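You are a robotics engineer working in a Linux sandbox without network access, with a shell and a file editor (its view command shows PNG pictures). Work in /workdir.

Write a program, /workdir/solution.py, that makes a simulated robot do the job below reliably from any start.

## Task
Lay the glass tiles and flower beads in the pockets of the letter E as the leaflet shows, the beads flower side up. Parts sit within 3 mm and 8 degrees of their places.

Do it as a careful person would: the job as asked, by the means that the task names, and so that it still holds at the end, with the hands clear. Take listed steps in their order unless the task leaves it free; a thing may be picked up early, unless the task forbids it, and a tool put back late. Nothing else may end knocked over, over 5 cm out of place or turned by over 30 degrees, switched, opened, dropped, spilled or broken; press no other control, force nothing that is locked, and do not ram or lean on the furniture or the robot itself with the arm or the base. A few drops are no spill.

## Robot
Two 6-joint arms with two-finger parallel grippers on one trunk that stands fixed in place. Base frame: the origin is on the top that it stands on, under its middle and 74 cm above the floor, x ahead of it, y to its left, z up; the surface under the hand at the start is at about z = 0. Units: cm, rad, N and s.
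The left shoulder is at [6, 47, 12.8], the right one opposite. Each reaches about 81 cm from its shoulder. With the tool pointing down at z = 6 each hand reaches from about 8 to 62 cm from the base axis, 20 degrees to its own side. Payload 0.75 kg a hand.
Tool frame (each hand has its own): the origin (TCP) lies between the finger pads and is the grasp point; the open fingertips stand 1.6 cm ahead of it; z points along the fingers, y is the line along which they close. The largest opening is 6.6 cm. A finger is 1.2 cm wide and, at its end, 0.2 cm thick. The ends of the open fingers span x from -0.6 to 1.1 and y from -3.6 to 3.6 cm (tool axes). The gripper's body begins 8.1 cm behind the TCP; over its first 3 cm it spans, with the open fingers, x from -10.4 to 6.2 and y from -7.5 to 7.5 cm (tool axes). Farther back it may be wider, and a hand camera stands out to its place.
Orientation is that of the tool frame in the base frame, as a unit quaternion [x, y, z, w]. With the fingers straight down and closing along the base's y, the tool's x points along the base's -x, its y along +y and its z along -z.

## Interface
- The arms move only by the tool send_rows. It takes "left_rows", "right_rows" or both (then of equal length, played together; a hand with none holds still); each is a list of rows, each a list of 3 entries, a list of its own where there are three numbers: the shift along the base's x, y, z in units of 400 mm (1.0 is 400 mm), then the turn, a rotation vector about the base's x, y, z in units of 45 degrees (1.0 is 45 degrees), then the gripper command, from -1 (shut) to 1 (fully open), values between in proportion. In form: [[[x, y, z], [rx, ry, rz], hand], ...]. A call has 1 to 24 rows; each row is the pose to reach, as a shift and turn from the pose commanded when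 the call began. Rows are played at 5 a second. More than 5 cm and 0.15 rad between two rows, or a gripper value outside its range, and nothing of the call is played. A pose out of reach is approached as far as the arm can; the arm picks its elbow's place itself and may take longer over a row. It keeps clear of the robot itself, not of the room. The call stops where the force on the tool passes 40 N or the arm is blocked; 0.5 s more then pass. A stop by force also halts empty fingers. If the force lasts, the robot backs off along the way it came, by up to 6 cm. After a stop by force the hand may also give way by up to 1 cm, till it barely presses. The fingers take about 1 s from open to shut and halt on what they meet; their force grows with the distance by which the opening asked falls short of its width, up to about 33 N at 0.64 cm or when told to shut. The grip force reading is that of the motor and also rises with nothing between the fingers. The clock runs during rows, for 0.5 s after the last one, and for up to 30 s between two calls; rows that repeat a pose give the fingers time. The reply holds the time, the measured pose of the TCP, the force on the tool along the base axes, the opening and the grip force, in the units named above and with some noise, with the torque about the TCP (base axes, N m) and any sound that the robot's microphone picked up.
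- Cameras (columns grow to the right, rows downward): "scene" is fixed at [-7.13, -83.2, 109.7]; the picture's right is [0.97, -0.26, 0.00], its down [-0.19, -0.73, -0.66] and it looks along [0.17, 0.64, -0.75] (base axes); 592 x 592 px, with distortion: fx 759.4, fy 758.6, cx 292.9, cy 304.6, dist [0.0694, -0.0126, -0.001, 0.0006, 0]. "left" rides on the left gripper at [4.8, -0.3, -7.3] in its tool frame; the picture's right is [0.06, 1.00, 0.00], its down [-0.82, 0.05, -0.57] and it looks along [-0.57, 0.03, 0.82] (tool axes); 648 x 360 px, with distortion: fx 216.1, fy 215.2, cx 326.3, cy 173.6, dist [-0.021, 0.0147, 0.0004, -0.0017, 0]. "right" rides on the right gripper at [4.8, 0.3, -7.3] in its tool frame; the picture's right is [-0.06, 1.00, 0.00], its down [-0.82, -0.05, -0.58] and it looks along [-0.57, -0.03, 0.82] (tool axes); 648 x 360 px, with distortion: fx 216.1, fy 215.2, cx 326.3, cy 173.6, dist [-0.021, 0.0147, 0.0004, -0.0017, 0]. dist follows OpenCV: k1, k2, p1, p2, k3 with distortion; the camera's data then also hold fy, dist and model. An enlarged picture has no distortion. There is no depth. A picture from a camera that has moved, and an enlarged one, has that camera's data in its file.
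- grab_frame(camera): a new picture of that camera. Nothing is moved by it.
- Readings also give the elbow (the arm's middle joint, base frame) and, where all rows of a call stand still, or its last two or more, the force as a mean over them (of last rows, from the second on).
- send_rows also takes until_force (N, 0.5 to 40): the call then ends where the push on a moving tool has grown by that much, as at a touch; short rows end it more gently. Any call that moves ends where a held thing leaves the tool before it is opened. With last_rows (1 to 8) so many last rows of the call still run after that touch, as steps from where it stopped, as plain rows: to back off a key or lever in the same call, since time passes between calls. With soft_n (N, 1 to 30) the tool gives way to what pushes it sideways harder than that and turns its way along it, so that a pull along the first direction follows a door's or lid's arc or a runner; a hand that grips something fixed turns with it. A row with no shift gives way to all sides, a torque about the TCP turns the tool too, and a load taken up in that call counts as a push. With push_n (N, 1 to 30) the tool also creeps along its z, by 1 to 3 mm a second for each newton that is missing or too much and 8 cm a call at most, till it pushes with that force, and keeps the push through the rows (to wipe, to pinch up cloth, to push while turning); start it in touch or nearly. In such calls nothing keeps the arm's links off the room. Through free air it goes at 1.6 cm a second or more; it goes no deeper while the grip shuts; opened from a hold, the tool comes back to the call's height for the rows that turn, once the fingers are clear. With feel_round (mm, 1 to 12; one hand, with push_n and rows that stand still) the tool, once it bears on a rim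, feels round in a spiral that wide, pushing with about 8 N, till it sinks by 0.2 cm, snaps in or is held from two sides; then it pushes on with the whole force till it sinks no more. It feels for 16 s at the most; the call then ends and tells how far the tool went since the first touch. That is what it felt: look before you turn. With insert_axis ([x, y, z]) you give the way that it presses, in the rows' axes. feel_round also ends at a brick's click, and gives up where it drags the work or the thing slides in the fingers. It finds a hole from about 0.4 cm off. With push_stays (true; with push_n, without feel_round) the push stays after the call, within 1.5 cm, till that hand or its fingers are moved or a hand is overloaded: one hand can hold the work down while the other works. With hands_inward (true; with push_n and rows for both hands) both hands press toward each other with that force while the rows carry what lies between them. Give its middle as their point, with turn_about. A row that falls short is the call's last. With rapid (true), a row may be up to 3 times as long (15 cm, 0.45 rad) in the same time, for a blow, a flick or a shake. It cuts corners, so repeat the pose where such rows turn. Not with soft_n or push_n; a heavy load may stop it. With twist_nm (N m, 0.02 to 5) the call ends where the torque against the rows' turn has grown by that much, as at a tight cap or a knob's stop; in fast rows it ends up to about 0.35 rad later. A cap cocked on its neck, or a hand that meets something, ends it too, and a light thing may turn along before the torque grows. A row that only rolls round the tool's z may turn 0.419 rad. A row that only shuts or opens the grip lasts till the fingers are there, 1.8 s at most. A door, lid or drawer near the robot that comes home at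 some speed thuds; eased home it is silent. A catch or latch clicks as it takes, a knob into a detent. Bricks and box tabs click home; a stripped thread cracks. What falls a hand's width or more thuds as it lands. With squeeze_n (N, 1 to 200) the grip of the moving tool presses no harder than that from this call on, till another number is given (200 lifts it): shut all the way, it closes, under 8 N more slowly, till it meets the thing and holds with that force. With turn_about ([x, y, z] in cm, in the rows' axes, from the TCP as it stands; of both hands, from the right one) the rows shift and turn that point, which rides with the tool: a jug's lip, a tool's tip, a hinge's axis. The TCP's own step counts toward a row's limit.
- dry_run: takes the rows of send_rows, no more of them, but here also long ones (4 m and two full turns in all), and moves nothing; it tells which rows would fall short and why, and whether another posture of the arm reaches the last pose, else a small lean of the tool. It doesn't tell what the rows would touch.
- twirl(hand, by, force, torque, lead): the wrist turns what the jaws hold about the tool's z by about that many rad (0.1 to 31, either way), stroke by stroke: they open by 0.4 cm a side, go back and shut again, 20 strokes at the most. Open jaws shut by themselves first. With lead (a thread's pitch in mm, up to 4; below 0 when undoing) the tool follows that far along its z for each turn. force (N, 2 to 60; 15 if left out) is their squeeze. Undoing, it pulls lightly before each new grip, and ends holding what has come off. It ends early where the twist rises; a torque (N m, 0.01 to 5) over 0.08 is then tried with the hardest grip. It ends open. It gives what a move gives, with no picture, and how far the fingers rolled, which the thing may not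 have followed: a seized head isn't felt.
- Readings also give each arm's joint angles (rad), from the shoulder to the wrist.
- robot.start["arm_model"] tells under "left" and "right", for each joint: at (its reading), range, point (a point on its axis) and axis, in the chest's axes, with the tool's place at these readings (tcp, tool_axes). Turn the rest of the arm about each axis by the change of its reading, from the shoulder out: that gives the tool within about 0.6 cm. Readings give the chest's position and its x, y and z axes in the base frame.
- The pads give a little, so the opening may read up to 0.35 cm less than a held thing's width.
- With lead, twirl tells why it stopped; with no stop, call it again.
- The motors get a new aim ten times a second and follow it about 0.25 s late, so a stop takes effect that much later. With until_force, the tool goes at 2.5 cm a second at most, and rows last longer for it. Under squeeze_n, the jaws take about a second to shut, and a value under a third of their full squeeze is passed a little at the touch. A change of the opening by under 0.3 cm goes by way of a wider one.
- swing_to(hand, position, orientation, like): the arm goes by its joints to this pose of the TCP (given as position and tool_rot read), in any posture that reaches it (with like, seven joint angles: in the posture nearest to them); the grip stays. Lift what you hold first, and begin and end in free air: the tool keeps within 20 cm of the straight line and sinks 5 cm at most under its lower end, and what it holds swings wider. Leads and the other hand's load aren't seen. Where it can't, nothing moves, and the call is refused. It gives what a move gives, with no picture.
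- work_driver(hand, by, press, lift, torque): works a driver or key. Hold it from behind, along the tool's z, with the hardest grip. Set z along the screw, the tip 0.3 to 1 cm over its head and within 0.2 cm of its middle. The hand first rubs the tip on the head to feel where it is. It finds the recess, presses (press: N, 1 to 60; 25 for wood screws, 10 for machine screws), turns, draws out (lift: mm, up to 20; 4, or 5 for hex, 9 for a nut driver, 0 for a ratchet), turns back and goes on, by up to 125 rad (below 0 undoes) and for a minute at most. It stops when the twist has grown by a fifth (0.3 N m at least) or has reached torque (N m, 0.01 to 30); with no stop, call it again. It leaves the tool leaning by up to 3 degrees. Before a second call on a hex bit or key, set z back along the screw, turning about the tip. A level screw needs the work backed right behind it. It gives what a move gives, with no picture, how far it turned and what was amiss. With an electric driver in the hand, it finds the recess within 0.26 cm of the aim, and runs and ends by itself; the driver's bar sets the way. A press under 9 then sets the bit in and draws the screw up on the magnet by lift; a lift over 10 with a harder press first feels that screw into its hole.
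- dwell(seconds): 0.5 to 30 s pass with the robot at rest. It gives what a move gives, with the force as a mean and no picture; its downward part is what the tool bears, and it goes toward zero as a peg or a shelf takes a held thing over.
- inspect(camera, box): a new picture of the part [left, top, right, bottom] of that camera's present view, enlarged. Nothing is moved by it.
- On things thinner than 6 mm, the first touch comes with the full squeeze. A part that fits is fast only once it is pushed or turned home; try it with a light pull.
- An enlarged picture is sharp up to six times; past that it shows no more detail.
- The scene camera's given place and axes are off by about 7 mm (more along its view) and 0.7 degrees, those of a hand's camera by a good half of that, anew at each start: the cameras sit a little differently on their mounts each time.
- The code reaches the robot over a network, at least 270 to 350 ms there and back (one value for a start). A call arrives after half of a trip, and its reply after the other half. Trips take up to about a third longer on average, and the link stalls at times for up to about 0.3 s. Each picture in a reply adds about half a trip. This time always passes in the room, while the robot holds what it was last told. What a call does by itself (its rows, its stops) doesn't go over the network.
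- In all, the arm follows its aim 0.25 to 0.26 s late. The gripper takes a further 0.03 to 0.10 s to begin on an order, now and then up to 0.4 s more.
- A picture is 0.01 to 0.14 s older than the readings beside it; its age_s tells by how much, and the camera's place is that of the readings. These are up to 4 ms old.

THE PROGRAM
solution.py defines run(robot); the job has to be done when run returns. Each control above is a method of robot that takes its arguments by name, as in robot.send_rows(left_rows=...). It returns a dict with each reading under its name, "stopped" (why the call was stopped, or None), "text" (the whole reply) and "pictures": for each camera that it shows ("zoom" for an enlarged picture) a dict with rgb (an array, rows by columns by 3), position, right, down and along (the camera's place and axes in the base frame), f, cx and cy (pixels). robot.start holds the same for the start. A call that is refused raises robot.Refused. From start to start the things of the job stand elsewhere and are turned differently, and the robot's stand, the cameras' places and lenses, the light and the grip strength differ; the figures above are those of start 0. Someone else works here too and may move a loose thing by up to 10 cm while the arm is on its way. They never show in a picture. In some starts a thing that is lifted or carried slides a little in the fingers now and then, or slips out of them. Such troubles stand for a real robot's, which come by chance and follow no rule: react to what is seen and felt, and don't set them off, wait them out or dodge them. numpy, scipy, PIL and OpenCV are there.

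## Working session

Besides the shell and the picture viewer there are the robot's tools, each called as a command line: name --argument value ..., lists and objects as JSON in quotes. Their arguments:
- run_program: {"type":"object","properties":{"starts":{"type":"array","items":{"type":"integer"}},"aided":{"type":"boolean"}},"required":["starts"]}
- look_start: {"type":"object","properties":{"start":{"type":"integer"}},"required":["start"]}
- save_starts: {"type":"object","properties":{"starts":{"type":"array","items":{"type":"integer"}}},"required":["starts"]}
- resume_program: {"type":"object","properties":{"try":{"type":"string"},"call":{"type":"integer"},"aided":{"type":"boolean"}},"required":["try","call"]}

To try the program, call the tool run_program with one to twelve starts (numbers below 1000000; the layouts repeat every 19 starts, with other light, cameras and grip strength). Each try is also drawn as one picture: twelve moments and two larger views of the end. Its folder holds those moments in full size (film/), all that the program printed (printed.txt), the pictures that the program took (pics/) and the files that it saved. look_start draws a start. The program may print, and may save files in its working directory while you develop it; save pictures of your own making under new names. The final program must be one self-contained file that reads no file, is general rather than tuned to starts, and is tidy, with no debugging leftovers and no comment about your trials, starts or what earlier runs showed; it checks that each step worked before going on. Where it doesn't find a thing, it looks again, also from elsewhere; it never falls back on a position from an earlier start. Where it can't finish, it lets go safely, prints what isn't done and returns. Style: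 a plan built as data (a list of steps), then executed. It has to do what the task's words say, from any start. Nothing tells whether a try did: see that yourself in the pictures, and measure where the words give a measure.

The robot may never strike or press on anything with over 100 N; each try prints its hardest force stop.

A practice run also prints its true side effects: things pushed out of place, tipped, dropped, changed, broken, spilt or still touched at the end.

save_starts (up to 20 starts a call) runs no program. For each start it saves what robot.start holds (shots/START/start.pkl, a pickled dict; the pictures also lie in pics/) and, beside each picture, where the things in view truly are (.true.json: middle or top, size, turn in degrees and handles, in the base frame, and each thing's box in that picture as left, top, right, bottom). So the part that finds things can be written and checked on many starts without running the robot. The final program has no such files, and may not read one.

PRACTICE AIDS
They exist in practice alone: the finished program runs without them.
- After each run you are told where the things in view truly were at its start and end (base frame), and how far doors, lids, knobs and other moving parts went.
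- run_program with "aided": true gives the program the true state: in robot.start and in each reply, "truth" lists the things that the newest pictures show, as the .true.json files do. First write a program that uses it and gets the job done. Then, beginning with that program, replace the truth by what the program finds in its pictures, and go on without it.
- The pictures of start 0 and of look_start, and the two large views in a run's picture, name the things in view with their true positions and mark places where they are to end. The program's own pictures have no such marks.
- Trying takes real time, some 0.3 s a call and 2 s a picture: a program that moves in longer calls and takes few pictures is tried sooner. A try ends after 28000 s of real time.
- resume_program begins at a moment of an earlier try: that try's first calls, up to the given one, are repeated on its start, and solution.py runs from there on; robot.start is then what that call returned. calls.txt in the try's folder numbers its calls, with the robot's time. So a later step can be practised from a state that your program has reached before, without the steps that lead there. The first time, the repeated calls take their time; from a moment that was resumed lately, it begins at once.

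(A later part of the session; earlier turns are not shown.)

```bash
cd /workdir && sed -n 330,740p solution.py
```

```text
# ------------------------------------------------------------------ the fingers
# The tip frame has the tool's axes and lies in the middle between the two fingertips.

TIP = shift(0.45, 0, 1.55)


def finger_outline(width):
    """Both fingertips' outline as the hand's camera sees it, with the background on the left."""
    line = np.array([(0.8, 0.81, -1.5), (0.5, 0.146, 0), (0.5, 0, 0), (-0.5, 0, 0), (-1.05, 0.156, -1.5)])
    line[:, 1] += width / 2 - 0.02
    return np.vstack([along(side, 0.08, 0.06, closed=False) for side in (line[::-1], line * [1, -1, 1])])


def finger_bodies(width):
    """Corners of the two fingers and their roots."""
    blade = [(x, y, 0) for x in (-0.5, 0.5) for y in (0, 0.15)] + [(x, y, -4.5) for x in (-2.15, 1.4) for y in (0.47, 2.2)]
    root = [(x, y, -4.4) for x in (-2.2, 1.0) for y in (0.5, 4.6)] + [(x, y, -6.2) for x in (-2.5, 1.4) for y in (0.5, 5)]
    return [(np.array(body) + [0, width / 2, 0]) * [1, side, 1] for body in (blade, root) for side in (1, -1)]


def fit_fingers(pics, guess, width):
    """The tip frame in the camera's frame, from the fingertips' outline. It is most in doubt along the line of sight."""
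    edges, spots, sight = finger_outline(width), np.linspace(-1.44, 1.44, 25), guess[:3, 3] / norm(guess[:3, 3])
    poses = np.array([shift(*far * sight + [x, y, 0]) @ guess for x, y, far in grid(spots, spots, 2 * spots)])
    scores = sum(score_poses(pic, poses, edges[::3], 0.012 * pic.f, 0.5, True) for pic in pics)
    trials = [[fit_edges(pic, start, lambda T: edges, [1, 1, 1, .004, .004, .006], (12, 8, 5, 3, 2), 0.08, True)
               for pic in pics] for start in best_apart(poses, scores, 3, 0.4)]
    fits = max(trials, key=lambda fits: sum(fit.share for fit in fits))
    middle = np.median([untwist(inv(guess) @ fit.pose) for fit in fits], 0)
    return max(fits, key=lambda fit: fit.share)._replace(pose=guess @ twist(middle))


# ------------------------------------------------------------------ the parts

PART_HALF, PART_HIGH = 1.1, 1.2
TRAY_HALF, TRAY_HIGH, TRAY_FLOOR = 9.3, 0.87, 0.4
HUES, HUE_BOUNDS = np.array(['red', 'yellow', 'green', 'blue', 'purple', 'red']), (24, 100, 186, 248, 338)
BEADS = ('red', 'blue')


def circle(count):
    angles = (np.arange(count) + 0.5) * 2 * np.pi / count
    return np.c_[np.cos(angles), np.sin(angles), np.zeros(count)]


class Shape:
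    """A prism with bevelled edges. Its frame lies in the middle of its underside; sunk in a pocket, it shows no foot."""

    def __init__(self, outline, bevel, margin, drawing=np.zeros((0, 6)), sunk=False):
        self.sunk = self if sunk else Shape(outline, bevel, margin, drawing, True)
        self.round = len(outline) > 4
        self.period = np.pi / 4 if self.round else np.pi / 2
        shoulder, top = PART_HIGH - bevel, PART_HALF - bevel
        self.corners = np.vstack([outline * PART_HALF, outline * PART_HALF + [0, 0, PART_HIGH]])
        ring = along(outline, 0.12, margin)
        rings = [np.c_[ring[:, :3] * half + [0, 0, z], ring[:, 3:]]
                 for half, z in ((PART_HALF, shoulder if sunk else bevel), (PART_HALF, shoulder), (top, PART_HIGH))]
        side = np.cross(ring[:, 3:], [0, 0, 1])
        slope = (side + [0, 0, 1]) / np.sqrt(2)
        up = np.tile([0, 0, 1], (len(side), 1))
        foot, middle, rim = (ring[:, :3] for ring in rings)
        self.lines = np.c_[np.vstack(rings), np.vstack([side, slope, up])]
        self.drawing = np.c_[drawing + [0, 0, PART_HIGH, 0, 0, 0], up[:1].repeat(len(drawing), 0)]
        self.skin = np.vstack([np.c_[0.3 * foot + 0.7 * middle, side], np.c_[(middle + rim) / 2, slope],
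                               np.c_[rim * [0.8, 0.8, 1], up]])

    @staticmethod
    def facing(T, rows):
        """The rows of position and, last, face normal whose face is turned to the camera."""
        view = inv(T)[:3, 3] - rows[:, :3]
        return rows[(view * rows[:, -3:]).sum(1) > 0.12 * norm(view, axis=1)]

    def edges(self, T):
        return self.facing(T, self.lines)[:, :6]

    def details(self, T):
        """The edges together with those of the drawing on top."""
        return self.facing(T, np.vstack([self.lines, self.drawing]))[:, :6]

    def outline(self, T):
        """The edges that border on the background."""
        rings = self.lines.reshape(3, -1, 9)
        shown = ((inv(T)[:3, 3] - rings[..., :3]) * rings[..., 6:]).sum(-1) > 0
        return rings[np.argmax(shown, 0), np.arange(rings.shape[1]), :6]


PETAL_RING, PLAIN_FLOWER = 0.495, 0.6
FLOWER = np.vstack([along(0.153 * circle(8) + PETAL_RING * rot_z(k * np.pi / 4)[:, 0], 1, 0) for k in range(8)]
                   + [along(0.25 * circle(12), 1, 0)])
TILE, BEAD = Shape(SQUARE, 0.135, 0.12), Shape(circle(48), 0.088, 0, FLOWER)


def shape_of(colour):
    return BEAD if colour in BEADS else TILE


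def colour_names(image):
    """The colour of each pixel. Grey counts as white, and wood has no name."""
    hue, saturation, _ = cv2.split(cv2.cvtColor(np.float32(image), cv2.COLOR_RGB2HSV))
    names = HUES[np.searchsorted(HUE_BOUNDS, hue)]
    names[(14 < hue) & (hue < 41) & (saturation < 0.68)] = ''
    names[saturation < np.where((12 < hue) & (hue < 70), 0.38, 0.2)] = 'white'
    return names


def colour_of(rgb):
    """The colour of a set of pixels, judged by the most saturated: glare only bleaches."""
    rgb = rgb.astype(float) + 12
    saturation = 1 - rgb.min(1) / rgb.max(1)
    strong = np.median((rgb / rgb.max(1, keepdims=True))[saturation >= np.quantile(saturation, 0.7)], 0)
    return str(colour_names([[strong]])[0, 0])


def part_colour(pic, T, shape, hidden):
    uv = pic.pixels(carry(T, shape.facing(T, shape.skin)[:, :3]))
    uv = uv[pic.inside(uv) & (sample(hidden, uv) == 0)]
    return colour_of(sample(cv2.blur(pic.rgb, (2, 2)), uv)) if len(uv) > 10 else ''


def outlined(pic, T, shape, hidden):
    """The share of a part's outline at which the picture differs plainly between inside and outside."""
    _, uv, normal = project_edges(pic, T, shape.outline(T))
    across = 0.12 * pic.f / norm(T[:3, 3]) * normal
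    seen = pic.inside(uv) & (sample(hidden, uv) == 0)
    plain = contrast(sample(pic.log, uv - across), sample(pic.log, uv + across), False) > 0.1
    return np.sum(plain & seen) / max(seen.sum(), len(uv) / 3)


def petals(pic, T):
    """A complex number: how plainly eight petals show on a bead's top, and eight times their turn."""
    ring = circle(64)
    light = sample(pic.log, pic.pixels(carry(T, PETAL_RING * ring + [0, 0, PART_HIGH])))[:, 1]
    waves = (ring[:, 0] + 1j * ring[:, 1]) ** np.arange(4, 16)[:, None] @ light / len(ring)
    return waves[4] / (norm(waves) + 0.005)


def face_up(pic, T, shape):
    """Whether a bead shows its flower. A tile is alike on both sides."""
    return not shape.round or abs(petals(pic, T)) > PLAIN_FLOWER


def fit_part(pic, guess, shape, spans, hidden):
    """A part's pose in the camera's frame, looked for within spans (x, y, height, turn) of a guess."""
    per_cm = pic.f / norm(guess[:3, 3])
    turning = np.array([1, 1, 1, not shape.round])
    sigma = 0.5, 0.5, 0.3, 0.015, 0.015, 1e-4 if shape.round else 0.1
    steps = max(0.09, spans[0] / 9) * np.array([1, 1, 5, 1.2])
    poses, offsets = nearby(guess, spans * turning, steps)
    scores = np.zeros(len(poses))
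    for turn in np.unique(offsets[:, 3]):
        same = offsets[:, 3] == turn
        scores[same] = score_poses(pic, poses[same], shape.outline(guess @ flat(0, 0, 0, turn))[::2],
                                   max(1.5, steps[0] * per_cm), 0.4, hidden=hidden)
    fine, fits = max(1.0, 0.03 * per_cm), []
    for _ in range(3):
        best = np.argmax(scores)
        scores[np.abs((offsets - offsets[best]) / steps).max(1) < 1.5] = -1
        close, shifts = nearby(poses[best], np.minimum(1.01 * steps, np.add(spans, 0.01)) * turning, steps / [3, 3, 3, 2])
        marks = score_poses(pic, close, shape.edges(poses[best])[::2], 1.3 * fine, 0.2, hidden=hidden)
        for height in np.unique(shifts[:, 2]):
            start = close[np.argmax(np.where(shifts[:, 2] == height, marks, -1))]
            fits.append(fit_edges(pic, start, shape.edges, sigma, (2 * fine, 2, 2), 0.02, hidden=hidden))
    return max(fits, key=lambda fit: fit.score)


def fit_lying(pic, fit, shape, hidden):
    """The fit of a part that lies on the table or in a tray, tried again at those heights: a bevel can pass for the outline."""
    def merit(fit):
        height = (pic.pose @ fit.pose)[2, 3]
        return fit.score - 0.5 * max(0, -0.25 - height, height - TRAY_FLOOR - 0.1)
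    starts = [inv(pic.pose) @ pic.grounded(fit.pose, z) for z in (-0.1, TRAY_FLOOR)]
    return max([fit] + [fit_part(pic, start, shape, (0.2, 0.2, 0, 0), hidden) for start in starts], key=merit)


def fit_held(pic, seen, shape, hidden):
    """The pose of a part that may have slid or swung between the fingers since it was last seen."""
    fine, starts = max(1.0, 0.03 * pic.f / norm(seen[:3, 3])), []
    pinch = shift(z=0.9)
    slides = np.array([shift(x, 0, z) for x, z in grid(*2 * [np.arange(-0.64, 0.65, 0.08)])])
    for swing in np.radians(np.arange(-6, 7) * (7 if shape.round else 4)):
        swung = seen @ pinch @ pose(rot_y(swing)) @ inv(pinch)
        scores = score_poses(pic, swung @ slides, shape.details(swung)[::2], 1.6 * fine, 0.2, hidden=hidden)
        starts.append((scores.max() - 0.1 * abs(swing), swung @ slides[np.argmax(scores)]))
    ranges = (3 * fine, 2 * fine, 2, 2)
    fits = [fit_edges(pic, start, shape.details, (0.3, 0.1, 0.3, 0.01, 0.1, 0.05), ranges, 0.02, hidden=hidden)
            for _, start in sorted(starts, key=lambda pair: -pair[0])[:5]]
    fits = [fit for fit in fits if norm(((fit.pose - seen) @ pinch)[:3, 3]) < 0.8]
    unmoved = fit_edges(pic, seen, shape.details, (0.1, 0.05, 0.1, 0.01, 0.03, 0.03), ranges, 0.02, hidden=hidden)
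    return max(fits + [unmoved], key=lambda fit: fit.score + 0.07 * (fit is unmoved))


def fit_seated(pic, seat, shape, hidden):
    """The fit of a part that lies flat in a pocket, and by how much it beats that of one which rests on the rim."""
    fine, model, turning = max(1.0, 0.03 * pic.f / norm(seat[:3, 3])), shape.sunk.edges, not shape.round
    sigma, tilted = (0.1, 0.1, 0.03, 0.005, 0.005, 0.05 if turning else 1e-4), []
    for angle in np.arange(8) * np.pi / 4:
        guess = seat @ twist([0, 0, PART_HIGH + POCKET_DEPTH / 2, *0.23 * rot_z(angle)[0]]) @ shift(z=-PART_HIGH)
        poses = nearby(guess, (0.5, 0.5, 0, 0.13 * turning), (0.06, 0.06, 1, 0.06))[0]
        tilted.append(poses[np.argmax(score_poses(pic, poses, model(guess), 1.3 * fine, 0.2, hidden=hidden))])
    lying = nearby(seat, (0.08, 0.08, 0, 0.05 * turning), (0.07, 0.07, 1, 0.04))[0]
    lying, tilted = (max((fit_edges(pic, start, model, sigma, (2, 2, 2), 0.02, hidden=hidden) for start in starts),
                         key=lambda fit: fit.score) for starts in (lying, tilted))
    return lying, lying.score - tilted.score


def judge_seat(pic, seat, colour):
    """Whether a picture shows the right part flat in its seat, with any flower up. None if it does not tell."""
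    shape, hidden = shape_of(colour), pic.mask(pic.fingers, 2)
    uv = pic.pixels(carry(seat, shape.corners))
    if not pic.inside(uv).all() or np.mean(sample(hidden, uv)) > 0.3:
        return None
    fit, lead = fit_seated(pic, seat, shape, hidden)
    if lead < -0.03 or fit.score < 0.45 or part_colour(pic, fit.pose, shape, hidden) != colour or not face_up(pic, fit.pose, shape):
        return False
    centred = np.abs(untwist(inv(seat) @ fit.pose) / [0.17, 0.17, 1, 1, 1, 0.12]).max() < 1
    return True if lead > 0.02 and fit.share > 0.6 and centred else None


def fit_anyhow(pic, middle, shape, hidden):
    """Likely poses in the camera's frame of a part that lies near a line of sight, at any height and tilt."""
    per_cm, starts = pic.f / norm(middle[:3, 3]), []
    places = nearby(middle, (0.91, 0.91, 1.81, 0), (0.15, 0.15, 0.45, 1))[0]
    for tilt in np.radians([0, 14, 30, 60, 90]):
        for turn in np.arange(0, 2 * np.pi if tilt else shape.period, np.radians(30 if shape.round else 15)):
            attitude = pose(rot_z(turn) @ rot_y(tilt)) @ shift(z=-PART_HIGH / 2)
            camera = inv(middle @ attitude)[:3, 3]
            if camera[2] > 0.3 * norm(camera):
                scores = score_poses(pic, places @ attitude, shape.edges(middle @ attitude)[::3], 0.1 * per_cm, 0.3, hidden=hidden)
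                starts.append((scores.max() - 0.03 * tilt, places[np.argmax(scores)] @ attitude))
    ranges = [max(2, reach * per_cm) for reach in (0.2, 0.14, 0.1, 0.06, 0, 0)]
    return [fit_edges(pic, start, shape.edges, (0.5, 0.5, 0.5, 0.15, 0.15, 1e-4 if shape.round else 0.15), ranges, 0.02, hidden=hidden)
            for _, start in sorted(starts, key=lambda pair: -pair[0])[:24]]


# ------------------------------------------------------------------ searching the table

class Overview:
    """A picture laid out on a level plane over the table, with the cells that it shows clearly."""

    def __init__(self, pic, z, cell, hidden):
        xs, ys = np.arange(-16, 72, cell), np.arange(-64, 64, cell)
        self.cell, self.points = cell, grid(xs, ys, [z]).reshape(len(xs), len(ys), 3)
        local = carry(inv(pic.pose), self.points)
        uv, distance = pic.pixels(local), norm(local, axis=-1)
        self.seen = (pic.inside(uv) & (local[..., 2] > 1) & (sample(hidden, uv) == 0)
                     & (pic.pose[2, 3] - z > 0.36 * distance) & (pic.f > 4 * distance))
        self.soft = sample(pic.soft, uv)

    def disc(self, radius):
        return cv2.getStructuringElement(cv2.MORPH_ELLIPSE, (2 * round(radius / self.cell) + 1,) * 2)

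    def shows(self, xy, radius):
        return bool(self.seen[norm(self.points[..., :2] - xy[:2], axis=-1) < radius].all())

    def spots(self):
        """Places and colours of the part-sized patches that differ from the ground all round them."""
        log = np.log(cv2.blur(self.soft, (round(1.0 / self.cell),) * 2))
        solid = cv2.erode(self.seen.astype(np.uint8), self.disc(0.6)) > 0
        light = log.mean(-1)
        tint, steps = log - light[..., None], []
        light += 0.2 * (log.min(-1) > np.log(262))      # what is overexposed is brighter than it reads
        for step in np.round(circle(16)[:, :2] * 2.6 / self.cell).astype(int):
            beside = [np.roll(layer, step, (0, 1)) for layer in (tint, light, solid)]
            change = norm(tint - beside[0], axis=-1) + 0.5 * np.maximum(light - beside[1], 0)
            steps.append(np.where(beside[2], change, np.inf))
        steps = np.sort(steps, 0)
        in_view = np.isfinite(steps).sum(0) * solid
        standing_out = np.select([in_view > 9, in_view > 6], [steps[2], steps[0] - 0.05])
        count, labels = cv2.connectedComponents((standing_out > 0.16).astype(np.uint8))
        found = []
        for label in range(1, count):
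            strength = standing_out[labels == label].max()
            patch = (labels == label) & (standing_out > 0.5 * strength)
            middle, area = self.points[patch].mean(0), patch.sum() * self.cell ** 2
            near = self.soft[self.seen & (norm(self.points - middle, axis=-1) < 1.1)] - 15
            colour = colour_of(near) if area > 1.2 and len(near) else ''
            if colour and (colour != 'white' or (strength > 0.2 and 2.2 < area < 8 and np.median(near) > 90)):
                found.append((middle[:2], colour))
        return found

    def patches(self, colour, near):
        """The likeliest places for a part of a known colour near a point, whatever it lies on."""
        match = (colour_names(self.soft) == colour) & self.seen & (self.soft.max(-1) > 30)
        if colour == 'white' and match.any():
            pale = self.soft.min(-1)
            bright = pale > max(120, 0.66 * np.quantile(pale[self.seen], 0.995))
            match = cv2.morphologyEx(np.uint8(match & bright), cv2.MORPH_OPEN, self.disc(0.8))
        inner, outer = (cv2.filter2D(np.float32(match), -1, disc / disc.sum()) for disc in (self.disc(0.9), self.disc(2.4)))
        likely = np.where(inner > 0.4, 2 + inner - 0.7 * outer - 0.02 * norm(self.points - near, axis=-1), 0)
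        found = []
        while likely.max() > 0 and len(found) < 3:
            found.append(self.points[np.unravel_index(np.argmax(likely), likely.shape)])
            likely[norm(self.points - found[-1], axis=-1) < 2.2] = 0
        return found

    def tray_beside(self, xy):
        """The pose of a wooden tray that stands beside a place, fitted by its nearest corner, or None."""
        red, _, blue = np.log(self.soft[self.seen]).T
        wood = 2.5 * red - 1.5 * blue
        offsets = self.points[self.seen] - [*xy, 0]
        near = np.abs(norm(offsets[:, :2], axis=1) - 4.2) < 2.6
        votes = np.tanh((wood[near] - np.quantile(wood, 0.15) - 0.95) / 0.2)
        bins, found = np.arange(-7, 7.01, self.cell), []
        for yaw in np.radians(np.arange(0, 360, 3)):
            x, y, _ = (offsets[near] @ rot_z(yaw)).T
            area = np.histogram2d(x, y, (bins, bins), weights=votes)[0].cumsum(0).cumsum(1)
            corner = bins[1:][list(np.unravel_index(np.argmax(area), area.shape))]
            found.append((area.max(), corner.min(), flat(*xy, 0, yaw) @ shift(*corner - TRAY_HALF)))
        area, depth, tray = max(found, key=lambda match: match[0])
        return tray if area * self.cell ** 2 > 6 and depth < 0 and np.mean(votes < -0.9) > 0.3 else None

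    def plain(self, xy):
        """Whether the ground round a place is in view and all of one kind."""
        near = norm(self.points[..., :2] - xy, axis=-1) < 3.0
        log = np.log(cv2.blur(self.soft, (3, 3))[near])
        return bool(self.seen[near].all() and np.ptp(log - log.mean(1, keepdims=True), axis=0).max() < 0.12)


def letter_guesses(pic, hidden):
    """The likeliest poses of the letter in a picture, at any place and turn."""
    view = Overview(pic, LETTER_TOP, 0.3, hidden)
    pale, seen = np.log(view.soft[..., 2]), view.seen.astype(np.float32)
    detail = [cv2.GaussianBlur(pale * seen, (0, 0), size) / (cv2.GaussianBlur(seen, (0, 0), size) + 1e-6) for size in (1, 5)]
    image = (np.tanh((detail[0] - detail[1]) / 0.2) * seen).astype(np.float32)
    guesses = []
    for yaw in np.radians(np.arange(0, 360, 4)):
        drawing = np.zeros((95, 95), np.float32)
        for corners, shade in [(OUTLINE, 1)] + [(pocket_at(p) + POCKET_HALF * SQUARE, 0.3) for p in POCKETS]:
            cells = (corners @ rot_z(yaw).T)[:, 1::-1] / view.cell + 47
            cv2.fillPoly(drawing, [np.round(16 * cells).astype(np.int32)], shade, shift=4)
        match = cv2.filter2D(image, -1, cv2.GaussianBlur(drawing, (0, 0), 1) - cv2.GaussianBlur(drawing, (0, 0), 5))
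        best = np.unravel_index(np.argmax(match), match.shape)
        guesses.append((match[best], flat(*view.points[best], yaw)))
    chosen = []
    for _, guess in sorted(guesses, key=lambda pair: -pair[0]):
        if all(np.abs(untwist(inv(guess) @ other) * [1, 1, 1, 9, 9, 9]).max() > 1.5 for other in chosen):
            chosen.append(guess)
    return chosen[:4]


# ------------------------------------------------------------------ the arms

UPPER_ARM, FOREARM, HAND, ELBOW_BEND = 30.59, 30.0, 19.97, 0.196
JOINT_LOW = np.array([-2.9, -1.7, ELBOW_BEND + 0.3, -2.9, 0.3, -2.9])
JOINT_HIGH = np.array([2.9, 1.19, 3.05, 2.9, 2.15, 2.9])
VIEW_ERRORS = np.array([0.08, 0.08, 0.05, 0.003, 0.003, 0.008])
USUAL_ERRORS = np.array([0.014, 0.008, 0.008, 0.025, 0.025, 0.07, 0.1, 0.1, 0.1, 0.006, 0.006, 0.006])
WIDEST, SHUT = 6.6, 0.0
WHOLE_BOX, WIDE_BOX = [0, 0, 648, 360], [114, 0, 534, 233]
CLOSE_BOX, AHEAD_BOX = [204, 60, 444, 193], [204, 12, 444, 145]


class Trouble(Exception):
    """Something did not go as planned, and the step has to be taken afresh."""


def between(a, b, longest):
    """Evenly spaced poses after a, up to b."""
    move, turn = b[:3, 3] - a[:3, 3], rotvec(b[:3, :3] @ a[:3, :3].T)
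    count = int(max(norm(move) / longest, norm(turn) / 0.148)) + 1
    return [pose(Rotation.from_rotvec(turn * s).as_matrix() @ a[:3, :3], a[:3, 3] + move * s)
            for s in np.arange(1, count + 1) / count]


class Arm:
    """One arm. Poses are those of the tip frame, corrected by the arm's calibration."""

    def __init__(self, robot, side):
        self.robot, self.side, self.sign = robot, side, 1 if side == 'right' else -1
        self.reading = robot.start
        model, chest = robot.start['arm_model'][side], np.array(robot.start['chest position'])
        self.shoulder = chest + model['point'][1]
        tool = pose(Rotation.from_matrix(np.transpose(model['tool_axes'])).as_matrix(), chest + model['tcp'])
        self.tip_in_camera = self.tip_as_given = inv(Picture(robot.start['pictures'][side]).pose) @ tool @ TIP
        self.errors, self.views, self.letter = np.zeros(12), [], None
        self.slack = np.zeros(6)
        self.aimed_axes = tool[:3, :3]
        self.opening = self.width = WIDEST

    # kinematics

    def forward(self, q):
        waist, upper, fore = rot_z(self.sign * q[0]), q[1] + ELBOW_BEND, q[1] + q[2]
        R = waist @ rot_y(fore) @ rot_z(self.sign * q[3]) @ rot_y(q[4]) @ rot_z(self.sign * q[5])
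        wrist = UPPER_ARM * rot_y(upper)[:, 2] + FOREARM * rot_y(fore)[:, 2]
        return pose(R, self.shoulder + waist @ wrist + HAND * R[:, 2])

    def joints(self, tool):
        x, y, z = wrist = tool[:3, 3] - HAND * tool[:3, 2] - self.shoulder
        waist = np.arctan2(y, x)
        elbow = np.arccos(np.clip((wrist @ wrist - UPPER_ARM ** 2 - FOREARM ** 2) / (2 * UPPER_ARM * FOREARM), -1, 1))
        upper = np.arctan2(np.hypot(x, y), z) - np.arctan2(FOREARM * np.sin(elbow), UPPER_ARM + FOREARM * np.cos(elbow))
        M = (rot_z(waist) @ rot_y(upper + elbow)).T @ tool[:3, :3]
        return np.array([self.sign * waist, upper - ELBOW_BEND, elbow + ELBOW_BEND, self.sign * np.arctan2(M[1, 2], M[0, 2]),
                         np.arccos(np.clip(M[2, 2], -1, 1)), self.sign * np.arctan2(M[2, 1], -M[2, 0])])

    def tip_from(self, tool, errors=None):
        """Where the fingertips truly are when the tool is read at this pose."""
        errors = self.errors if errors is None else errors
        q = self.joints(tool)
        return self.forward(q + errors[:6]) @ inv(self.forward(q)) @ tool @ TIP @ twist(errors[6:])

    def tool_for(self, tip):
        tool = tip @ inv(TIP)
        for _ in range(3):
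            tool = tip @ inv(self.tip_from(tool)) @ tool
        return tool

    def strain(self, tip):
```

```bash
cd /workdir && sed -n 740,1230p solution.py
```

```text
    def strain(self, tip):
        """How awkward a pose is: it grows as the arm stretches and the wrist rolls. Out of reach it is infinite."""
        q = self.joints(tip @ inv(TIP)) - self.errors[:6]
        if np.any((q < JOINT_LOW) | (q > JOINT_HIGH)):
            return np.inf
        return 4 * max(0, JOINT_LOW[2] + 0.35 - q[2]) + 0.15 * q[5] ** 2 + 0.3 * q[3] ** 2

    def polar(self, tip):
        """A pose as distance and bearing from the shoulder, height, turn from that bearing, and lean."""
        x, y = (tip[:3, 3] - self.shoulder)[:2]
        axis = rot_z(-yaw_of(tip)) @ tip[:3, 2]
        bearing = np.arctan2(y, x)
        return np.array([np.hypot(x, y), bearing, tip[2, 3], wrap(yaw_of(tip) - bearing), np.arctan2(axis[0], -axis[2])])

    def from_polar(self, out, bearing, z, turn, lean):
        return pointing([*self.shoulder[:2] + out * rot_z(bearing)[:2, 0], z], bearing + turn, lean)

    # readings

    def tool(self):
        return pose(Rotation.from_quat(self.reading[self.side + '_tool_rot']).as_matrix(),
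                    self.reading[self.side + '_position'])

    def tip(self):
        return self.tip_from(self.tool())

    def holding(self):
        return self.opening == SHUT and self.width > 0.8

    def look(self, box):
        """An enlarged picture from the hand's camera."""
        pic = self.placed(Picture(self.robot.inspect(camera=self.side, box=box)['pictures']['zoom']))
        return pic

    def placed(self, pic):
        """A picture just taken, with its camera and the fingers placed by the arm's reading and calibration."""
        pic.pose = self.tip() @ inv(self.tip_in_camera)
        pic.fingers = [carry(self.tip_in_camera, body) for body in finger_bodies(self.width)]
        return pic

    # motion

    def dead_band(self, tool):
        """How far each joint trails its aim because of friction."""
        out = norm((tool[:3, 3] - self.shoulder)[:2])
        return np.array([2.2, 0.3 * out, 7.0, 2.5, 3.0, 2.0]) / 1000

    def aim(self):
        return pose(self.aimed_axes, self.forward(self.joints(self.tool()) + self.slack)[:3, 3])

    def rows(self, base, aims):
        grip, rows, last = 2 * self.opening / WIDEST - 1, [], np.zeros(3)
        for T in aims:
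            turn = rotvec(T[:3, :3] @ base[:3, :3].T)
            last = turn if norm(turn - last) < np.pi else turn * (1 - 2 * np.pi / norm(turn))
            rows.append([((T[:3, 3] - base[:3, 3]) / 40).tolist(), (last / (np.pi / 4)).tolist(), grip])
        return {self.side + '_rows': rows}

    def can_follow(self, tips):
        """Whether the robot can pass these poses without meeting itself."""
        picks = np.unique(np.linspace(0, len(tips) - 1, 24).round().astype(int))
        try:
            reply = self.robot.dry_run(**self.rows(self.aim(), [self.tool_for(tips[k]) for k in picks]))
        except self.robot.Refused:
            return False
        return 'every row is in reach' in reply['text']

    def send(self, aims, touching=False):
        """Play tool poses, and keep track of where in its dead band each joint stands."""
        before, last, slack = self.joints(self.tool()), self.aim(), self.slack
        first, loaded = self.joints(last), self.holding() and self.width < 2.6
        self.reading = self.robot.send_rows(**self.rows(last, aims))
        self.width = self.reading[self.side + '_grip_width']
        band = self.dead_band(self.tool()) + 0.03 * touching
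        if np.abs(self.joints(aims[-1]) - first).max() < 0.15:
            slack = np.clip(slack + self.joints(aims[-1]) - first - (self.joints(self.tool()) - before), -band, band)
        else:
            for a, b in zip([last] + aims, aims):
                slack = np.clip(slack + self.joints(b) - self.joints(a), -band, band)
        self.slack, self.aimed_axes = slack, aims[-1][:3, :3]
        short = np.abs(untwist(inv(aims[-1]) @ self.tool()) / [3, 3, 3, 0.09, 0.09, 0.09]).max() > 1
        stopped = self.reading['stopped']
        if short or stopped:
            if not stopped:
                self.reading = self.robot.send_rows(**self.rows(aims[-1], aims[-2::-1] + [last]))
            self.aimed_axes, self.slack = self.tool()[:3, :3], np.zeros(6)
            raise Trouble(stopped or 'the hand did not get where it was sent')
        if loaded and not self.holding():
            raise Trouble('the part has slipped out')

    def step(self, tip, turn=False, touching=False):
        """A short straight move; without turn the hand keeps the axes that it was last told."""
        start, goal = self.aim(), self.tool_for(tip)
        now = self.joints(self.tool())
        axes = goal[:3, :3] @ self.tool()[:3, :3].T @ start[:3, :3] if turn else start[:3, :3]
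        band, aim, wanted = self.dead_band(goal), pose(axes, goal[:3, 3]), (goal @ TIP)[:3, 3]
        bias = now + self.slack - self.joints(start)
        miss = (self.forward(now) @ TIP)[:3, 3] - (self.tool() @ TIP)[:3, 3]
        trials = []
        for _ in range(40):
            asked = self.joints(aim) + bias
            short = wanted + miss - (self.forward(np.clip(now, asked - band, asked + band)) @ TIP)[:3, 3]
            trials.append((norm(short), aim))
            aim = pose(axes, np.clip(aim[:3, 3] + 0.8 * short, goal[:3, 3] - 2, goal[:3, 3] + 2))
        aim = min(trials, key=lambda trial: trial[0])[1]
        aims = between(start, aim, 1.5)[:23]
        self.send(aims + aims[-1:], touching)

    def settle(self, tip, across, up, tries):
        """Step until the fingertips are this near to their place."""
        for _ in range(tries):
            miss = tip[:3, 3] - self.tip()[:3, 3]
            if norm(miss[:2]) < across and abs(miss[2]) < up:
                break
            self.step(tip)

    def follow(self, tips):
        """Move along a chain of tip poses."""
        aims = [self.tool_for(tip) for tip in tips + tips[-1:]]
        while aims:
            rows = [self.aim()]
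            while aims and len(rows) < 22 and norm(rotvec(rows[-1][:3, :3] @ rows[0][:3, :3].T)) < 2.4:
                rows += between(rows[-1], aims.pop(0), 4.9)
            self.send(rows[1:25])

    def sweep(self, goal):
        """Swing straight to a polar pose, high above the table."""
        start = self.polar(self.tip())
        self.follow([self.from_polar(*start + share * (goal - start)) for share in np.linspace(0.1, 1, 10)])

    def swing(self, tip):
        """The way out of a posture that no route leaves: rise, then go to a pose by the joints."""
        self.step(shift(z=max(12 - self.tip()[2, 3], 0)) @ self.tip())
        tool = self.tool_for(tip)
        self.reading = self.robot.swing_to(hand=self.side, position=tool[:3, 3].tolist(),
                                           orientation=Rotation.from_matrix(tool[:3, :3]).as_quat().tolist(),
                                           like=list(self.robot.start[self.side + '_joint angles']))
        self.aimed_axes, self.slack = self.tool()[:3, :3], np.zeros(6)
        if self.reading['stopped']:
            raise Trouble(self.reading['stopped'])

    def grip(self, opening):
        """Open or shut the fingers. Most of the joints' slack is let out, so that the arm neither creeps nor presses."""
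        self.opening, now = opening, self.joints(self.tool())
        tense, eased = (self.forward(now + share * self.slack) for share in (1, 0.4))
        self.send([pose((eased @ inv(tense))[:3, :3] @ self.aimed_axes, eased[:3, 3])] * 2, touching=True)

    def still_holding(self):
        """Read the fingers afresh."""
        self.width = self.robot.dwell(seconds=0.5)[self.side + '_grip_width']
        return self.holding()


def fit_errors(arms, letter):
    """Fit the arms' errors to their views of the letter. Gives the letter's pose, or None if the views disagree."""
    def misses(x):
        back, errors = inv(flat(x[0], x[1], LETTER_TOP, x[2])), x[3:].reshape(len(arms), -1)
        offs = [untwist(back @ arm.tip_from(tool, own) @ inv(arm.tip_in_camera) @ seen)
                for arm, own in zip(arms, errors) for tool, seen in arm.views]
        return np.r_[(offs / VIEW_ERRORS).ravel(), (errors / USUAL_ERRORS).ravel()]
    first = np.r_[letter[:2, 3], yaw_of(letter), np.ravel([arm.errors for arm in arms])]
    best = least_squares(misses, first, x_scale=np.r_[1, 1, 0.1, np.tile(USUAL_ERRORS, len(arms))])
    if np.abs(best.fun).max() > 6:
        return None
    for arm, own in zip(arms, best.x[3:].reshape(len(arms), -1)):
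        arm.errors = own
    return flat(best.x[0], best.x[1], LETTER_TOP, best.x[2])


# ------------------------------------------------------------------ what stands on the table

GRIP_HEIGHT, CRUISE = 0.62, 5.8
AMPLE, ROOMY, NARROW = 4.5, 3.7, 2.9
LEAN_RANGE = np.radians([-33, 43])
# The robot's own body as capsules: two ends, the radius, and the radius that the arms refuse to enter.
ROBOT_BODY = [((0, 0, -9), (0, 0, 1), 4.6, 4.6), ((0, 0, 5), (-12, 0, 56), 2.6, 2.6),
              ((6, 47, 0), (6, 47, 13), 7.0, 9.4), ((6, -47, 0), (6, -47, 13), 7.0, 9.4)]


class Part:
    """A loose part. Until it is measured from close by, its turn is unknown and its colour a guess."""

    def __init__(self, colour, at):
        self.colour, self.pose, self.measured, self.failures = colour, at, False, 0
        self.tray = None       # the pose of a tray that stands beside it
        self.shunned = []      # the yaws of the holds that have failed on it
        self.seen = None       # its pose in the frame of the camera that measured it last
        self.arm = None        # the arm that holds it
        self.astray = False    # whether it has fallen, and may lie tilted or on the letter
        self.upright = True    # whether any flower is on top
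        self.ready = False     # whether it is held so that it can go straight into its pocket

    @property
    def shape(self):
        return shape_of(self.colour)

    @property
    def held(self):
        """Its pose in the tip frame of the hand that holds it."""
        return inv(self.arm.tip_in_camera) @ self.seen

    @property
    def lean(self):
        """The lean of the holding hand at which it is level."""
        return np.arctan2(-self.held[0, 2], -self.held[2, 2])

    def held_well(self):
        """Whether the hand stays clear of the letter when it sets the part into a pocket."""
        lowest = carry(inv(self.held), hand_points(2 * PART_HALF)[0])[:, 2].min()
        return lowest > POCKET_DEPTH - 0.2 and LEAN_RANGE[0] - 0.08 < self.lean < LEAN_RANGE[1]

    def shuns(self, hold):
        """How often the fingers have failed to close on it from about this direction."""
        return sum(abs(wrap(yaw_of(hold.tip) - yaw, np.pi)) < 0.6 for yaw in self.shunned)

    def distance(self, xy):
        return norm(self.pose[:2, 3] - xy[:2])


@lru_cache
def hand_points(opening):
    """Points on the fingers, the camera and the gripper's body in the tip frame, and the room that each wants."""
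    fingers = [(x, side * (opening / 2 + y), -back) for back in (0, 0.4, 0.9, 1.5, 2.2, 3, 4.5, 7) for side in (1, -1)
               for x in (-0.5 - 0.37 * back, 0, 0.5 + 0.2 * back) for y in (0.1 * back, 0.15 + 0.455 * back)]
    body = grid(np.linspace(-10.85, 5.75, 7), np.linspace(-7.5, 7.5, 5), [-9.65])
    camera = [(x, y, z) for x, z in ((6.3, -7.5), (7.7, -9.55)) for y in (-2.3, 0, 2.3)]
    points = np.vstack([fingers, camera, body, body[::2] - [0, 0, 4], body[::2] * [0.7, 0.7, 2.3]])
    return points, np.minimum(0.3 - 0.12 * points[:, 2], 1.5)


def grip_pose(place, yaw, lean, offset):
    """Where the fingertips go to hold a part whose underside is at this place, offset ahead of its middle."""
    centre = carry(place, [0, 0, PART_HIGH / 2]) + offset * rot_z(yaw)[:, 0]
    return pointing(centre + [0, 0, GRIP_HEIGHT - PART_HIGH / 2 + 0.25 * abs(np.sin(lean))], yaw, lean)


class Table:
    """What is known of the letter, the leaflet and the parts."""

    def __init__(self):
        self.letter = self.leaflet = None
        self.loose, self.filled = [], []

    def seat(self, pocket):
        """The pose of a part that sits in a pocket."""
        return self.letter @ seat_in_letter(pocket)

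    def holds(self, pocket, place):
        """Whether a part at this place sits in a pocket."""
        offset = inv(self.seat(pocket)) @ place
        return norm(offset[:3, 3]) < 0.3 and tilt_of(offset) < 0.09

    def can_lie(self, place, shape):
        """Whether a part could lie like this: neither in the air, nor inside the letter or a part in its pocket."""
        middle = carry(inv(self.letter) @ place, [0, 0, PART_HIGH / 2])
        return (-0.5 < carry(place, shape.corners)[:, 2].min() < LETTER_TOP + (0.3 if tilt_of(place) > 0.09 else 1.1)
                and not any(np.all((bar.min(0) < middle) & (middle < bar.max(0) - [0, 0, 0.3])) for bar in LETTER_BARS)
                and all(norm(middle - pocket_at(pocket)) > 1 for pocket in self.filled))

    def places(self, colour):
        """The poses of the parts of a colour that are in their pockets or have been measured on the table."""
        return ([self.seat(pocket) for pocket in self.filled if COLOURS[pocket] == colour]
                + [part.pose for part in self.loose if part.colour == colour and part.measured])

    def from_letter(self, spot):
        return norm(np.maximum(np.abs(carry(inv(self.letter), spot))[:2] - OUTLINE.max(0)[:2], 0))

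    def room(self, spot):
        """The distance from a point on the table to the nearest part or to the letter."""
        return min([self.from_letter(spot) + PART_HALF] + [part.distance(spot) for part in self.loose])

    def covered(self, pic, letter=True):
        """The pixels in which no loose part is looked for."""
        camera = inv(pic.pose)
        bodies = [carry(camera @ self.leaflet, LEAFLET + np.sign(LEAFLET - [5, 0, 0]) * [0.7, 1.2, 1.2])]
        bodies += [carry(camera, 1.1 * radius * circle(12) + centre)
                   for a, b, radius, _ in ROBOT_BODY for centre in np.linspace(a, b, 24) if centre[2] > -1]
        if letter:
            bodies += [carry(camera @ self.letter, bar + 0.3 * np.sign(bar - bar.mean(0))) for bar in LETTER_BARS]
            bodies += [carry(camera @ self.seat(pocket), 1.2 * TILE.corners) for pocket in self.filled]
        return pic.mask(bodies + pic.fingers, 3)

    def strays(self, pic, colour, near):
        """Points on the lines of sight on which a picture may show a part of this colour that is not accounted for."""
        known = [carry(inv(pic.pose) @ place, 1.05 * TILE.corners) for place in self.places(colour)]
        return Overview(pic, LETTER_TOP, 0.2, self.covered(pic, letter=False) | pic.mask(known)).patches(colour, near)

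    def obstacles(self, but=None, letter=True):
        """A function that tells how badly a hand lacks room: 0 not at all, 1 when it touches something."""
        boxes = [(self.letter @ shift(*bar.mean(0)), np.ptp(bar, axis=0) / 2) for bar in LETTER_BARS if letter]
        boxes += [(self.seat(pocket), (PART_HALF, PART_HALF, PART_HIGH)) for pocket in self.filled]
        boxes += [(part.pose, (PART_HALF, PART_HALF, PART_HIGH) if part.measured else (1.3, 1.3, 1.4))
                  for part in self.loose if part is not but]
        boxes.append((np.eye(4), (200, 200, 0)))
        if but and but.tray is not None:
            boxes.append((but.tray, (TRAY_HALF, TRAY_HALF, TRAY_HIGH + but.pose[2, 3])))
        frames, halves = np.array([inv(T) for T, _ in boxes]), np.array([half for _, half in boxes])
        slope = np.array([-LEAFLET_HIGH, LEAFLET_RUN]) / np.hypot(LEAFLET_HIGH, LEAFLET_RUN)
        leaflet = inv(self.leaflet)

        def lack(tip, opening):
            points, wanted = hand_points(opening)
            points = carry(tip, points)
            beyond = np.abs(points @ frames[:, :3, :3].transpose(0, 2, 1) + frames[:, None, :3, 3]) - halves[:, None]
            gaps = [(norm(np.maximum(beyond, 0), axis=-1) + np.minimum(beyond.max(-1), 0)).min(0)]
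            x, y, z = carry(leaflet, points).T
            gaps.append(np.max([slope @ [x, z], np.abs(y) - LEAFLET_HALF, x - LEAFLET_DEEP, z - LEAFLET_HIGH], 0) - 0.5)
            for a, b, _, radius in ROBOT_BODY:
                axis = np.subtract(b, a)
                foot = a + np.clip((points - a) @ axis / (axis @ axis), 0, 1)[:, None] * axis
                gaps.append(np.maximum(norm(points - foot, axis=1) - radius, -0.15))
            gap = np.min(gaps, 0)
            return max(0, np.max(1 - gap / np.where(gap > 0, wanted, 0.3)))
        return lack


# ------------------------------------------------------------------ choosing poses and routes

LEANS = {np.radians(degrees): cost for degrees, cost in
         ((0, 0), (12, 0.6), (-12, 0.7), (22, 1.5), (-22, 1.6), (32, 3.0), (-32, 3.0))}
RELAY_COST, NO_WAY = 6.0, 1000.0
Hold = namedtuple('Hold', 'cost arm tip opening lean offset askew', defaults=[False])


def over(hold, tip, height):
    """A pose on the way down to a hold. An askew one is approached along the fingers."""
    ahead = -np.tan(hold.lean) if hold.askew else hold.offset / 2.4
    return shift(*height * rot_z(yaw_of(tip)) @ [ahead, 0, 1]) @ tip


def droop(out):
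    """How much lower than usual a travelling hand may hang this far out from its shoulder."""
    return 0.08 * max(out - 38, 0)


def pose_cost(arm, tip, opening, lack):
    rise = CRUISE + droop(apart(tip, shift(*arm.shoulder))) - tip[2, 3]
    strain = max(arm.strain(tip), arm.strain(shift(z=max(rise, 0)) @ tip))
    if np.isinf(strain):
        return np.inf
    tight = lack(tip, opening)
    return strain + 4 * tight ** 2 if tight < 1.7 else np.inf


def rated(arm, tip, lack, lean=0.0, offset=0.0):
    """A hold with its cost, and with the opening that leaves the fingers enough room."""
    cost, opening = pose_cost(arm, tip, ROOMY, lack), ROOMY
    if cost > 1.2 and np.isfinite(arm.strain(tip)):
        cost, opening = min((cost, opening), (pose_cost(arm, tip, NARROW, lack) + 0.6, NARROW))
    return Hold(cost + LEANS[lean] / 2 + 2 * abs(offset), arm, tip, opening, lean, offset)


def easiest(options):
    return sorted((hold for hold in options if np.isfinite(hold.cost)), key=lambda hold: hold.cost)


def turns(period):
    return np.arange(0, 2 * np.pi - 0.01, period)


def holds(arms, place, period, lack, offsets=(0,)):
    """Every way to have the fingers round a part at this place, the easiest first."""
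    return easiest(rated(arm, grip_pose(place, yaw_of(place) + turn, lean, offset), lack, lean, offset)
                   for arm, lean, turn, offset in product(arms, LEANS, turns(period), offsets))


def askew_holds(arms, place, lack):
    """The last resort very near a shoulder or very far: leaning all the way along the arm, however the part is turned."""
    found = []
    for arm, (lean, side), offset in product(arms, ((-0.66, 1), (0.75, -1)), (0, 0.35)):
        tip = grip_pose(place, arm.polar(place)[1], lean, side * offset)
        found.append(Hold(pose_cost(arm, tip, AMPLE, lack) + offset, arm, tip, AMPLE, lean, side * offset, True))
    return easiest(found)


def puts(part, place, lack, tilt=0.0):
    """Every way to have a held part on a place, level or tilted, the easiest first."""
    resting = pose(rot_y(tilt), (0, 0, -carry(pose(rot_y(tilt)), part.shape.corners)[:, 2].min()))
    return easiest(rated(part.arm, place @ flat(0, 0, 0, turn) @ resting @ inv(part.held), lack)
                   for turn in turns(part.shape.period))


def pairs(picks, drops):
    """The picks and drops that suit each other, with their cost, the easiest first."""
    return sorted(((pick.cost + drop.cost, pick, drop) for pick, drop in product(picks, drops)
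                   if pick.arm is drop.arm and pick.lean == drop.lean), key=lambda pair: pair[0])


def effort(picks, drops):
    """The cost of the best way from a place to a pocket, with or without a stop on the table."""
    if not picks or not drops:
        return NO_WAY
    return min([picks[0].cost + drops[0].cost + RELAY_COST] + [cost for cost, _, _ in pairs(picks, drops)[:1]])


def routes(arm, goal, lack):
    """Chains of poses to a goal: up, round the shoulder and down. The roomiest comes first."""
    start, end = arm.polar(arm.tip()), arm.polar(goal)
    near = norm((arm.tip() - goal)[:2, 3]) < 12
    found = []
    for lift, (inner, outer) in product((0, 7, 15), ((0, 99), (22, 99), (22, 40), (26, 26))):
        raised = [np.r_[p[:2], max(p[2], CRUISE + droop(p[0]) + lift), p[3:]] for p in (start, end)]
        drawn = [np.r_[np.clip(p[0], inner, outer), p[1:]] for p in raised]
        corners, chain, aloft = [start, raised[0], drawn[0], drawn[1], raised[1], end], [], []
        for leg, (a, b) in enumerate(zip(corners, corners[1:])):
            d = b - a
            size = max(norm([d[0], d[1] * max(a[0], b[0]), d[2]]) / 4.4, np.hypot(d[1] + d[3], d[4]) / 0.14)
            if size > 0.05:
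                stops = np.linspace(a, b, int(size) + 2)[1:]
                poses = [arm.from_polar(*stop) for stop in stops]
                chain += poses + poses[-1:]
                aloft += zip(poses, stops[:, 0]) if 0 < leg < 4 else []
        if all(np.isfinite(arm.strain(tip)) for tip, _ in aloft):
            tight = max([lack(shift(z=-0.7 - droop(out)) @ tip, max(arm.opening, 2.2)) for tip, out in aloft[:-1]], default=0)
            found.append((5 * tight + 0.02 * len(chain), chain[:-1] or [goal]))
            if tight == 0 and (near or len(found) > 3):
                break
    return [chain for cost, chain in sorted(found, key=lambda route: route[0]) if cost < 10]


def viewpoints(arm, target, height, turn, slant, lack):
    """Poses from which the hand's camera sees a point, the easiest first."""
    x, y = (target - arm.shoulder)[:2]
    found = []
    for lean, more, lift in product(np.radians([0, 15, -15, 22, 30, -30]), (0, 0.5, -0.5, 1.2, -1.2, 2, -2), (0, 5)):
        hand = pointing([0, 0, height + lift], np.arctan2(y, x) + turn + more, lean)
        camera, sight = (hand @ inv(arm.tip_in_camera))[:3, 3], hand[:3, :3] @ [-0.2, 0, 1]
        tip = shift(*(target - camera - sight * (target[2] - camera[2]) / sight[2])) @ hand
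        cost = pose_cost(arm, tip, WIDEST, lack) + (2 + 4 * slant) * abs(lean - slant) + abs(more) + 0.15 * lift
        found.append((cost + 0.3 * max(0, 20 - arm.polar(tip)[0]), tip))
    return [view for view in sorted(found, key=lambda view: view[0]) if np.isfinite(view[0])]


# ------------------------------------------------------------------ the job

LEAFLET_STEPS = [('green', [(0, 0), (0, 2), (3, 2), (6, 0), (6, 2)]),
                 ('yellow', [(0, 1), (2, 0), (4, 0), (6, 1)]),
                 ('blue', [(3, 0), (3, 3)]), ('red', [(0, 3), (6, 3)]),
                 ('white', [(1, 0), (3, 1), (5, 0)])]
COLOURS = {pocket: colour for colour, pockets in LEAFLET_STEPS for pocket in pockets}
REST = np.array([25, 0, 24, 0, 0])
ASLANT = np.radians(22)


class Job:
    def __init__(self, robot):
        self.robot, self.table = robot, Table()
        self.arms = [Arm(robot, 'left'), Arm(robot, 'right')]
        self.scenes, self.scene_error = [], np.eye(4)
        self.empty_spots = []     # where a hand looked closely for a part in vain
        self.searches = 0         # how often the whole table has been searched in vain
        self.setbacks = 0         # how many troubles have been recovered from
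        self.last_place = None    # where a part was that has been moved
        self.lost = None          # the colour of a part that has fallen or sits badly, and about where it is
        self.load = None          # the part that is held
        self.reviewed = []        # the pockets that have passed the last check
        self.trouble = None       # what has gone wrong and still has to be recovered from

    # moving

    def travel(self, arm, tip, *onward):
        """Move to a pose by a free route, if there is one and the onward poses are in reach from there."""
        for chain in routes(arm, tip, self.table.obstacles())[:3]:
            if arm.can_follow(chain + list(onward)):
                arm.follow(chain)
                return True
        return False

    def park(self, arm):
        rest = arm.from_polar(*REST)
        if norm((arm.tip() - rest)[:3, 3]) > 4 and not self.travel(arm, rest):
            arm.swing(rest)

    def go(self, arm, tip, *onward):
        self.park(self.arms[arm is self.arms[0]])
        return self.travel(arm, tip, *onward)

    def view(self, arms, target, height, turn=0.0, slant=0.0, box=WIDE_BOX):
        """Take a picture of a point from above or aslant, with whichever of these hands does it best."""
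        lack = self.table.obstacles()
        options = [(cost, arm, tip) for arm in arms for cost, tip in viewpoints(arm, target, height, turn, slant, lack)]
        for _, arm, tip in sorted(options, key=lambda option: option[0])[:8]:
            arm.opening = SHUT if arm.holding() else WIDEST
            if self.go(arm, tip):
                return arm.look(box)
        raise Trouble('no hand can look there')

    def scene(self):
        high, wide = self.robot.start['pictures']['scene']['rgb'].shape[:2]
        pic = Picture(self.robot.inspect(camera='scene', box=[0, 0, wide, high])['pictures']['zoom'])
        pic.pose = pic.pose @ self.scene_error
```

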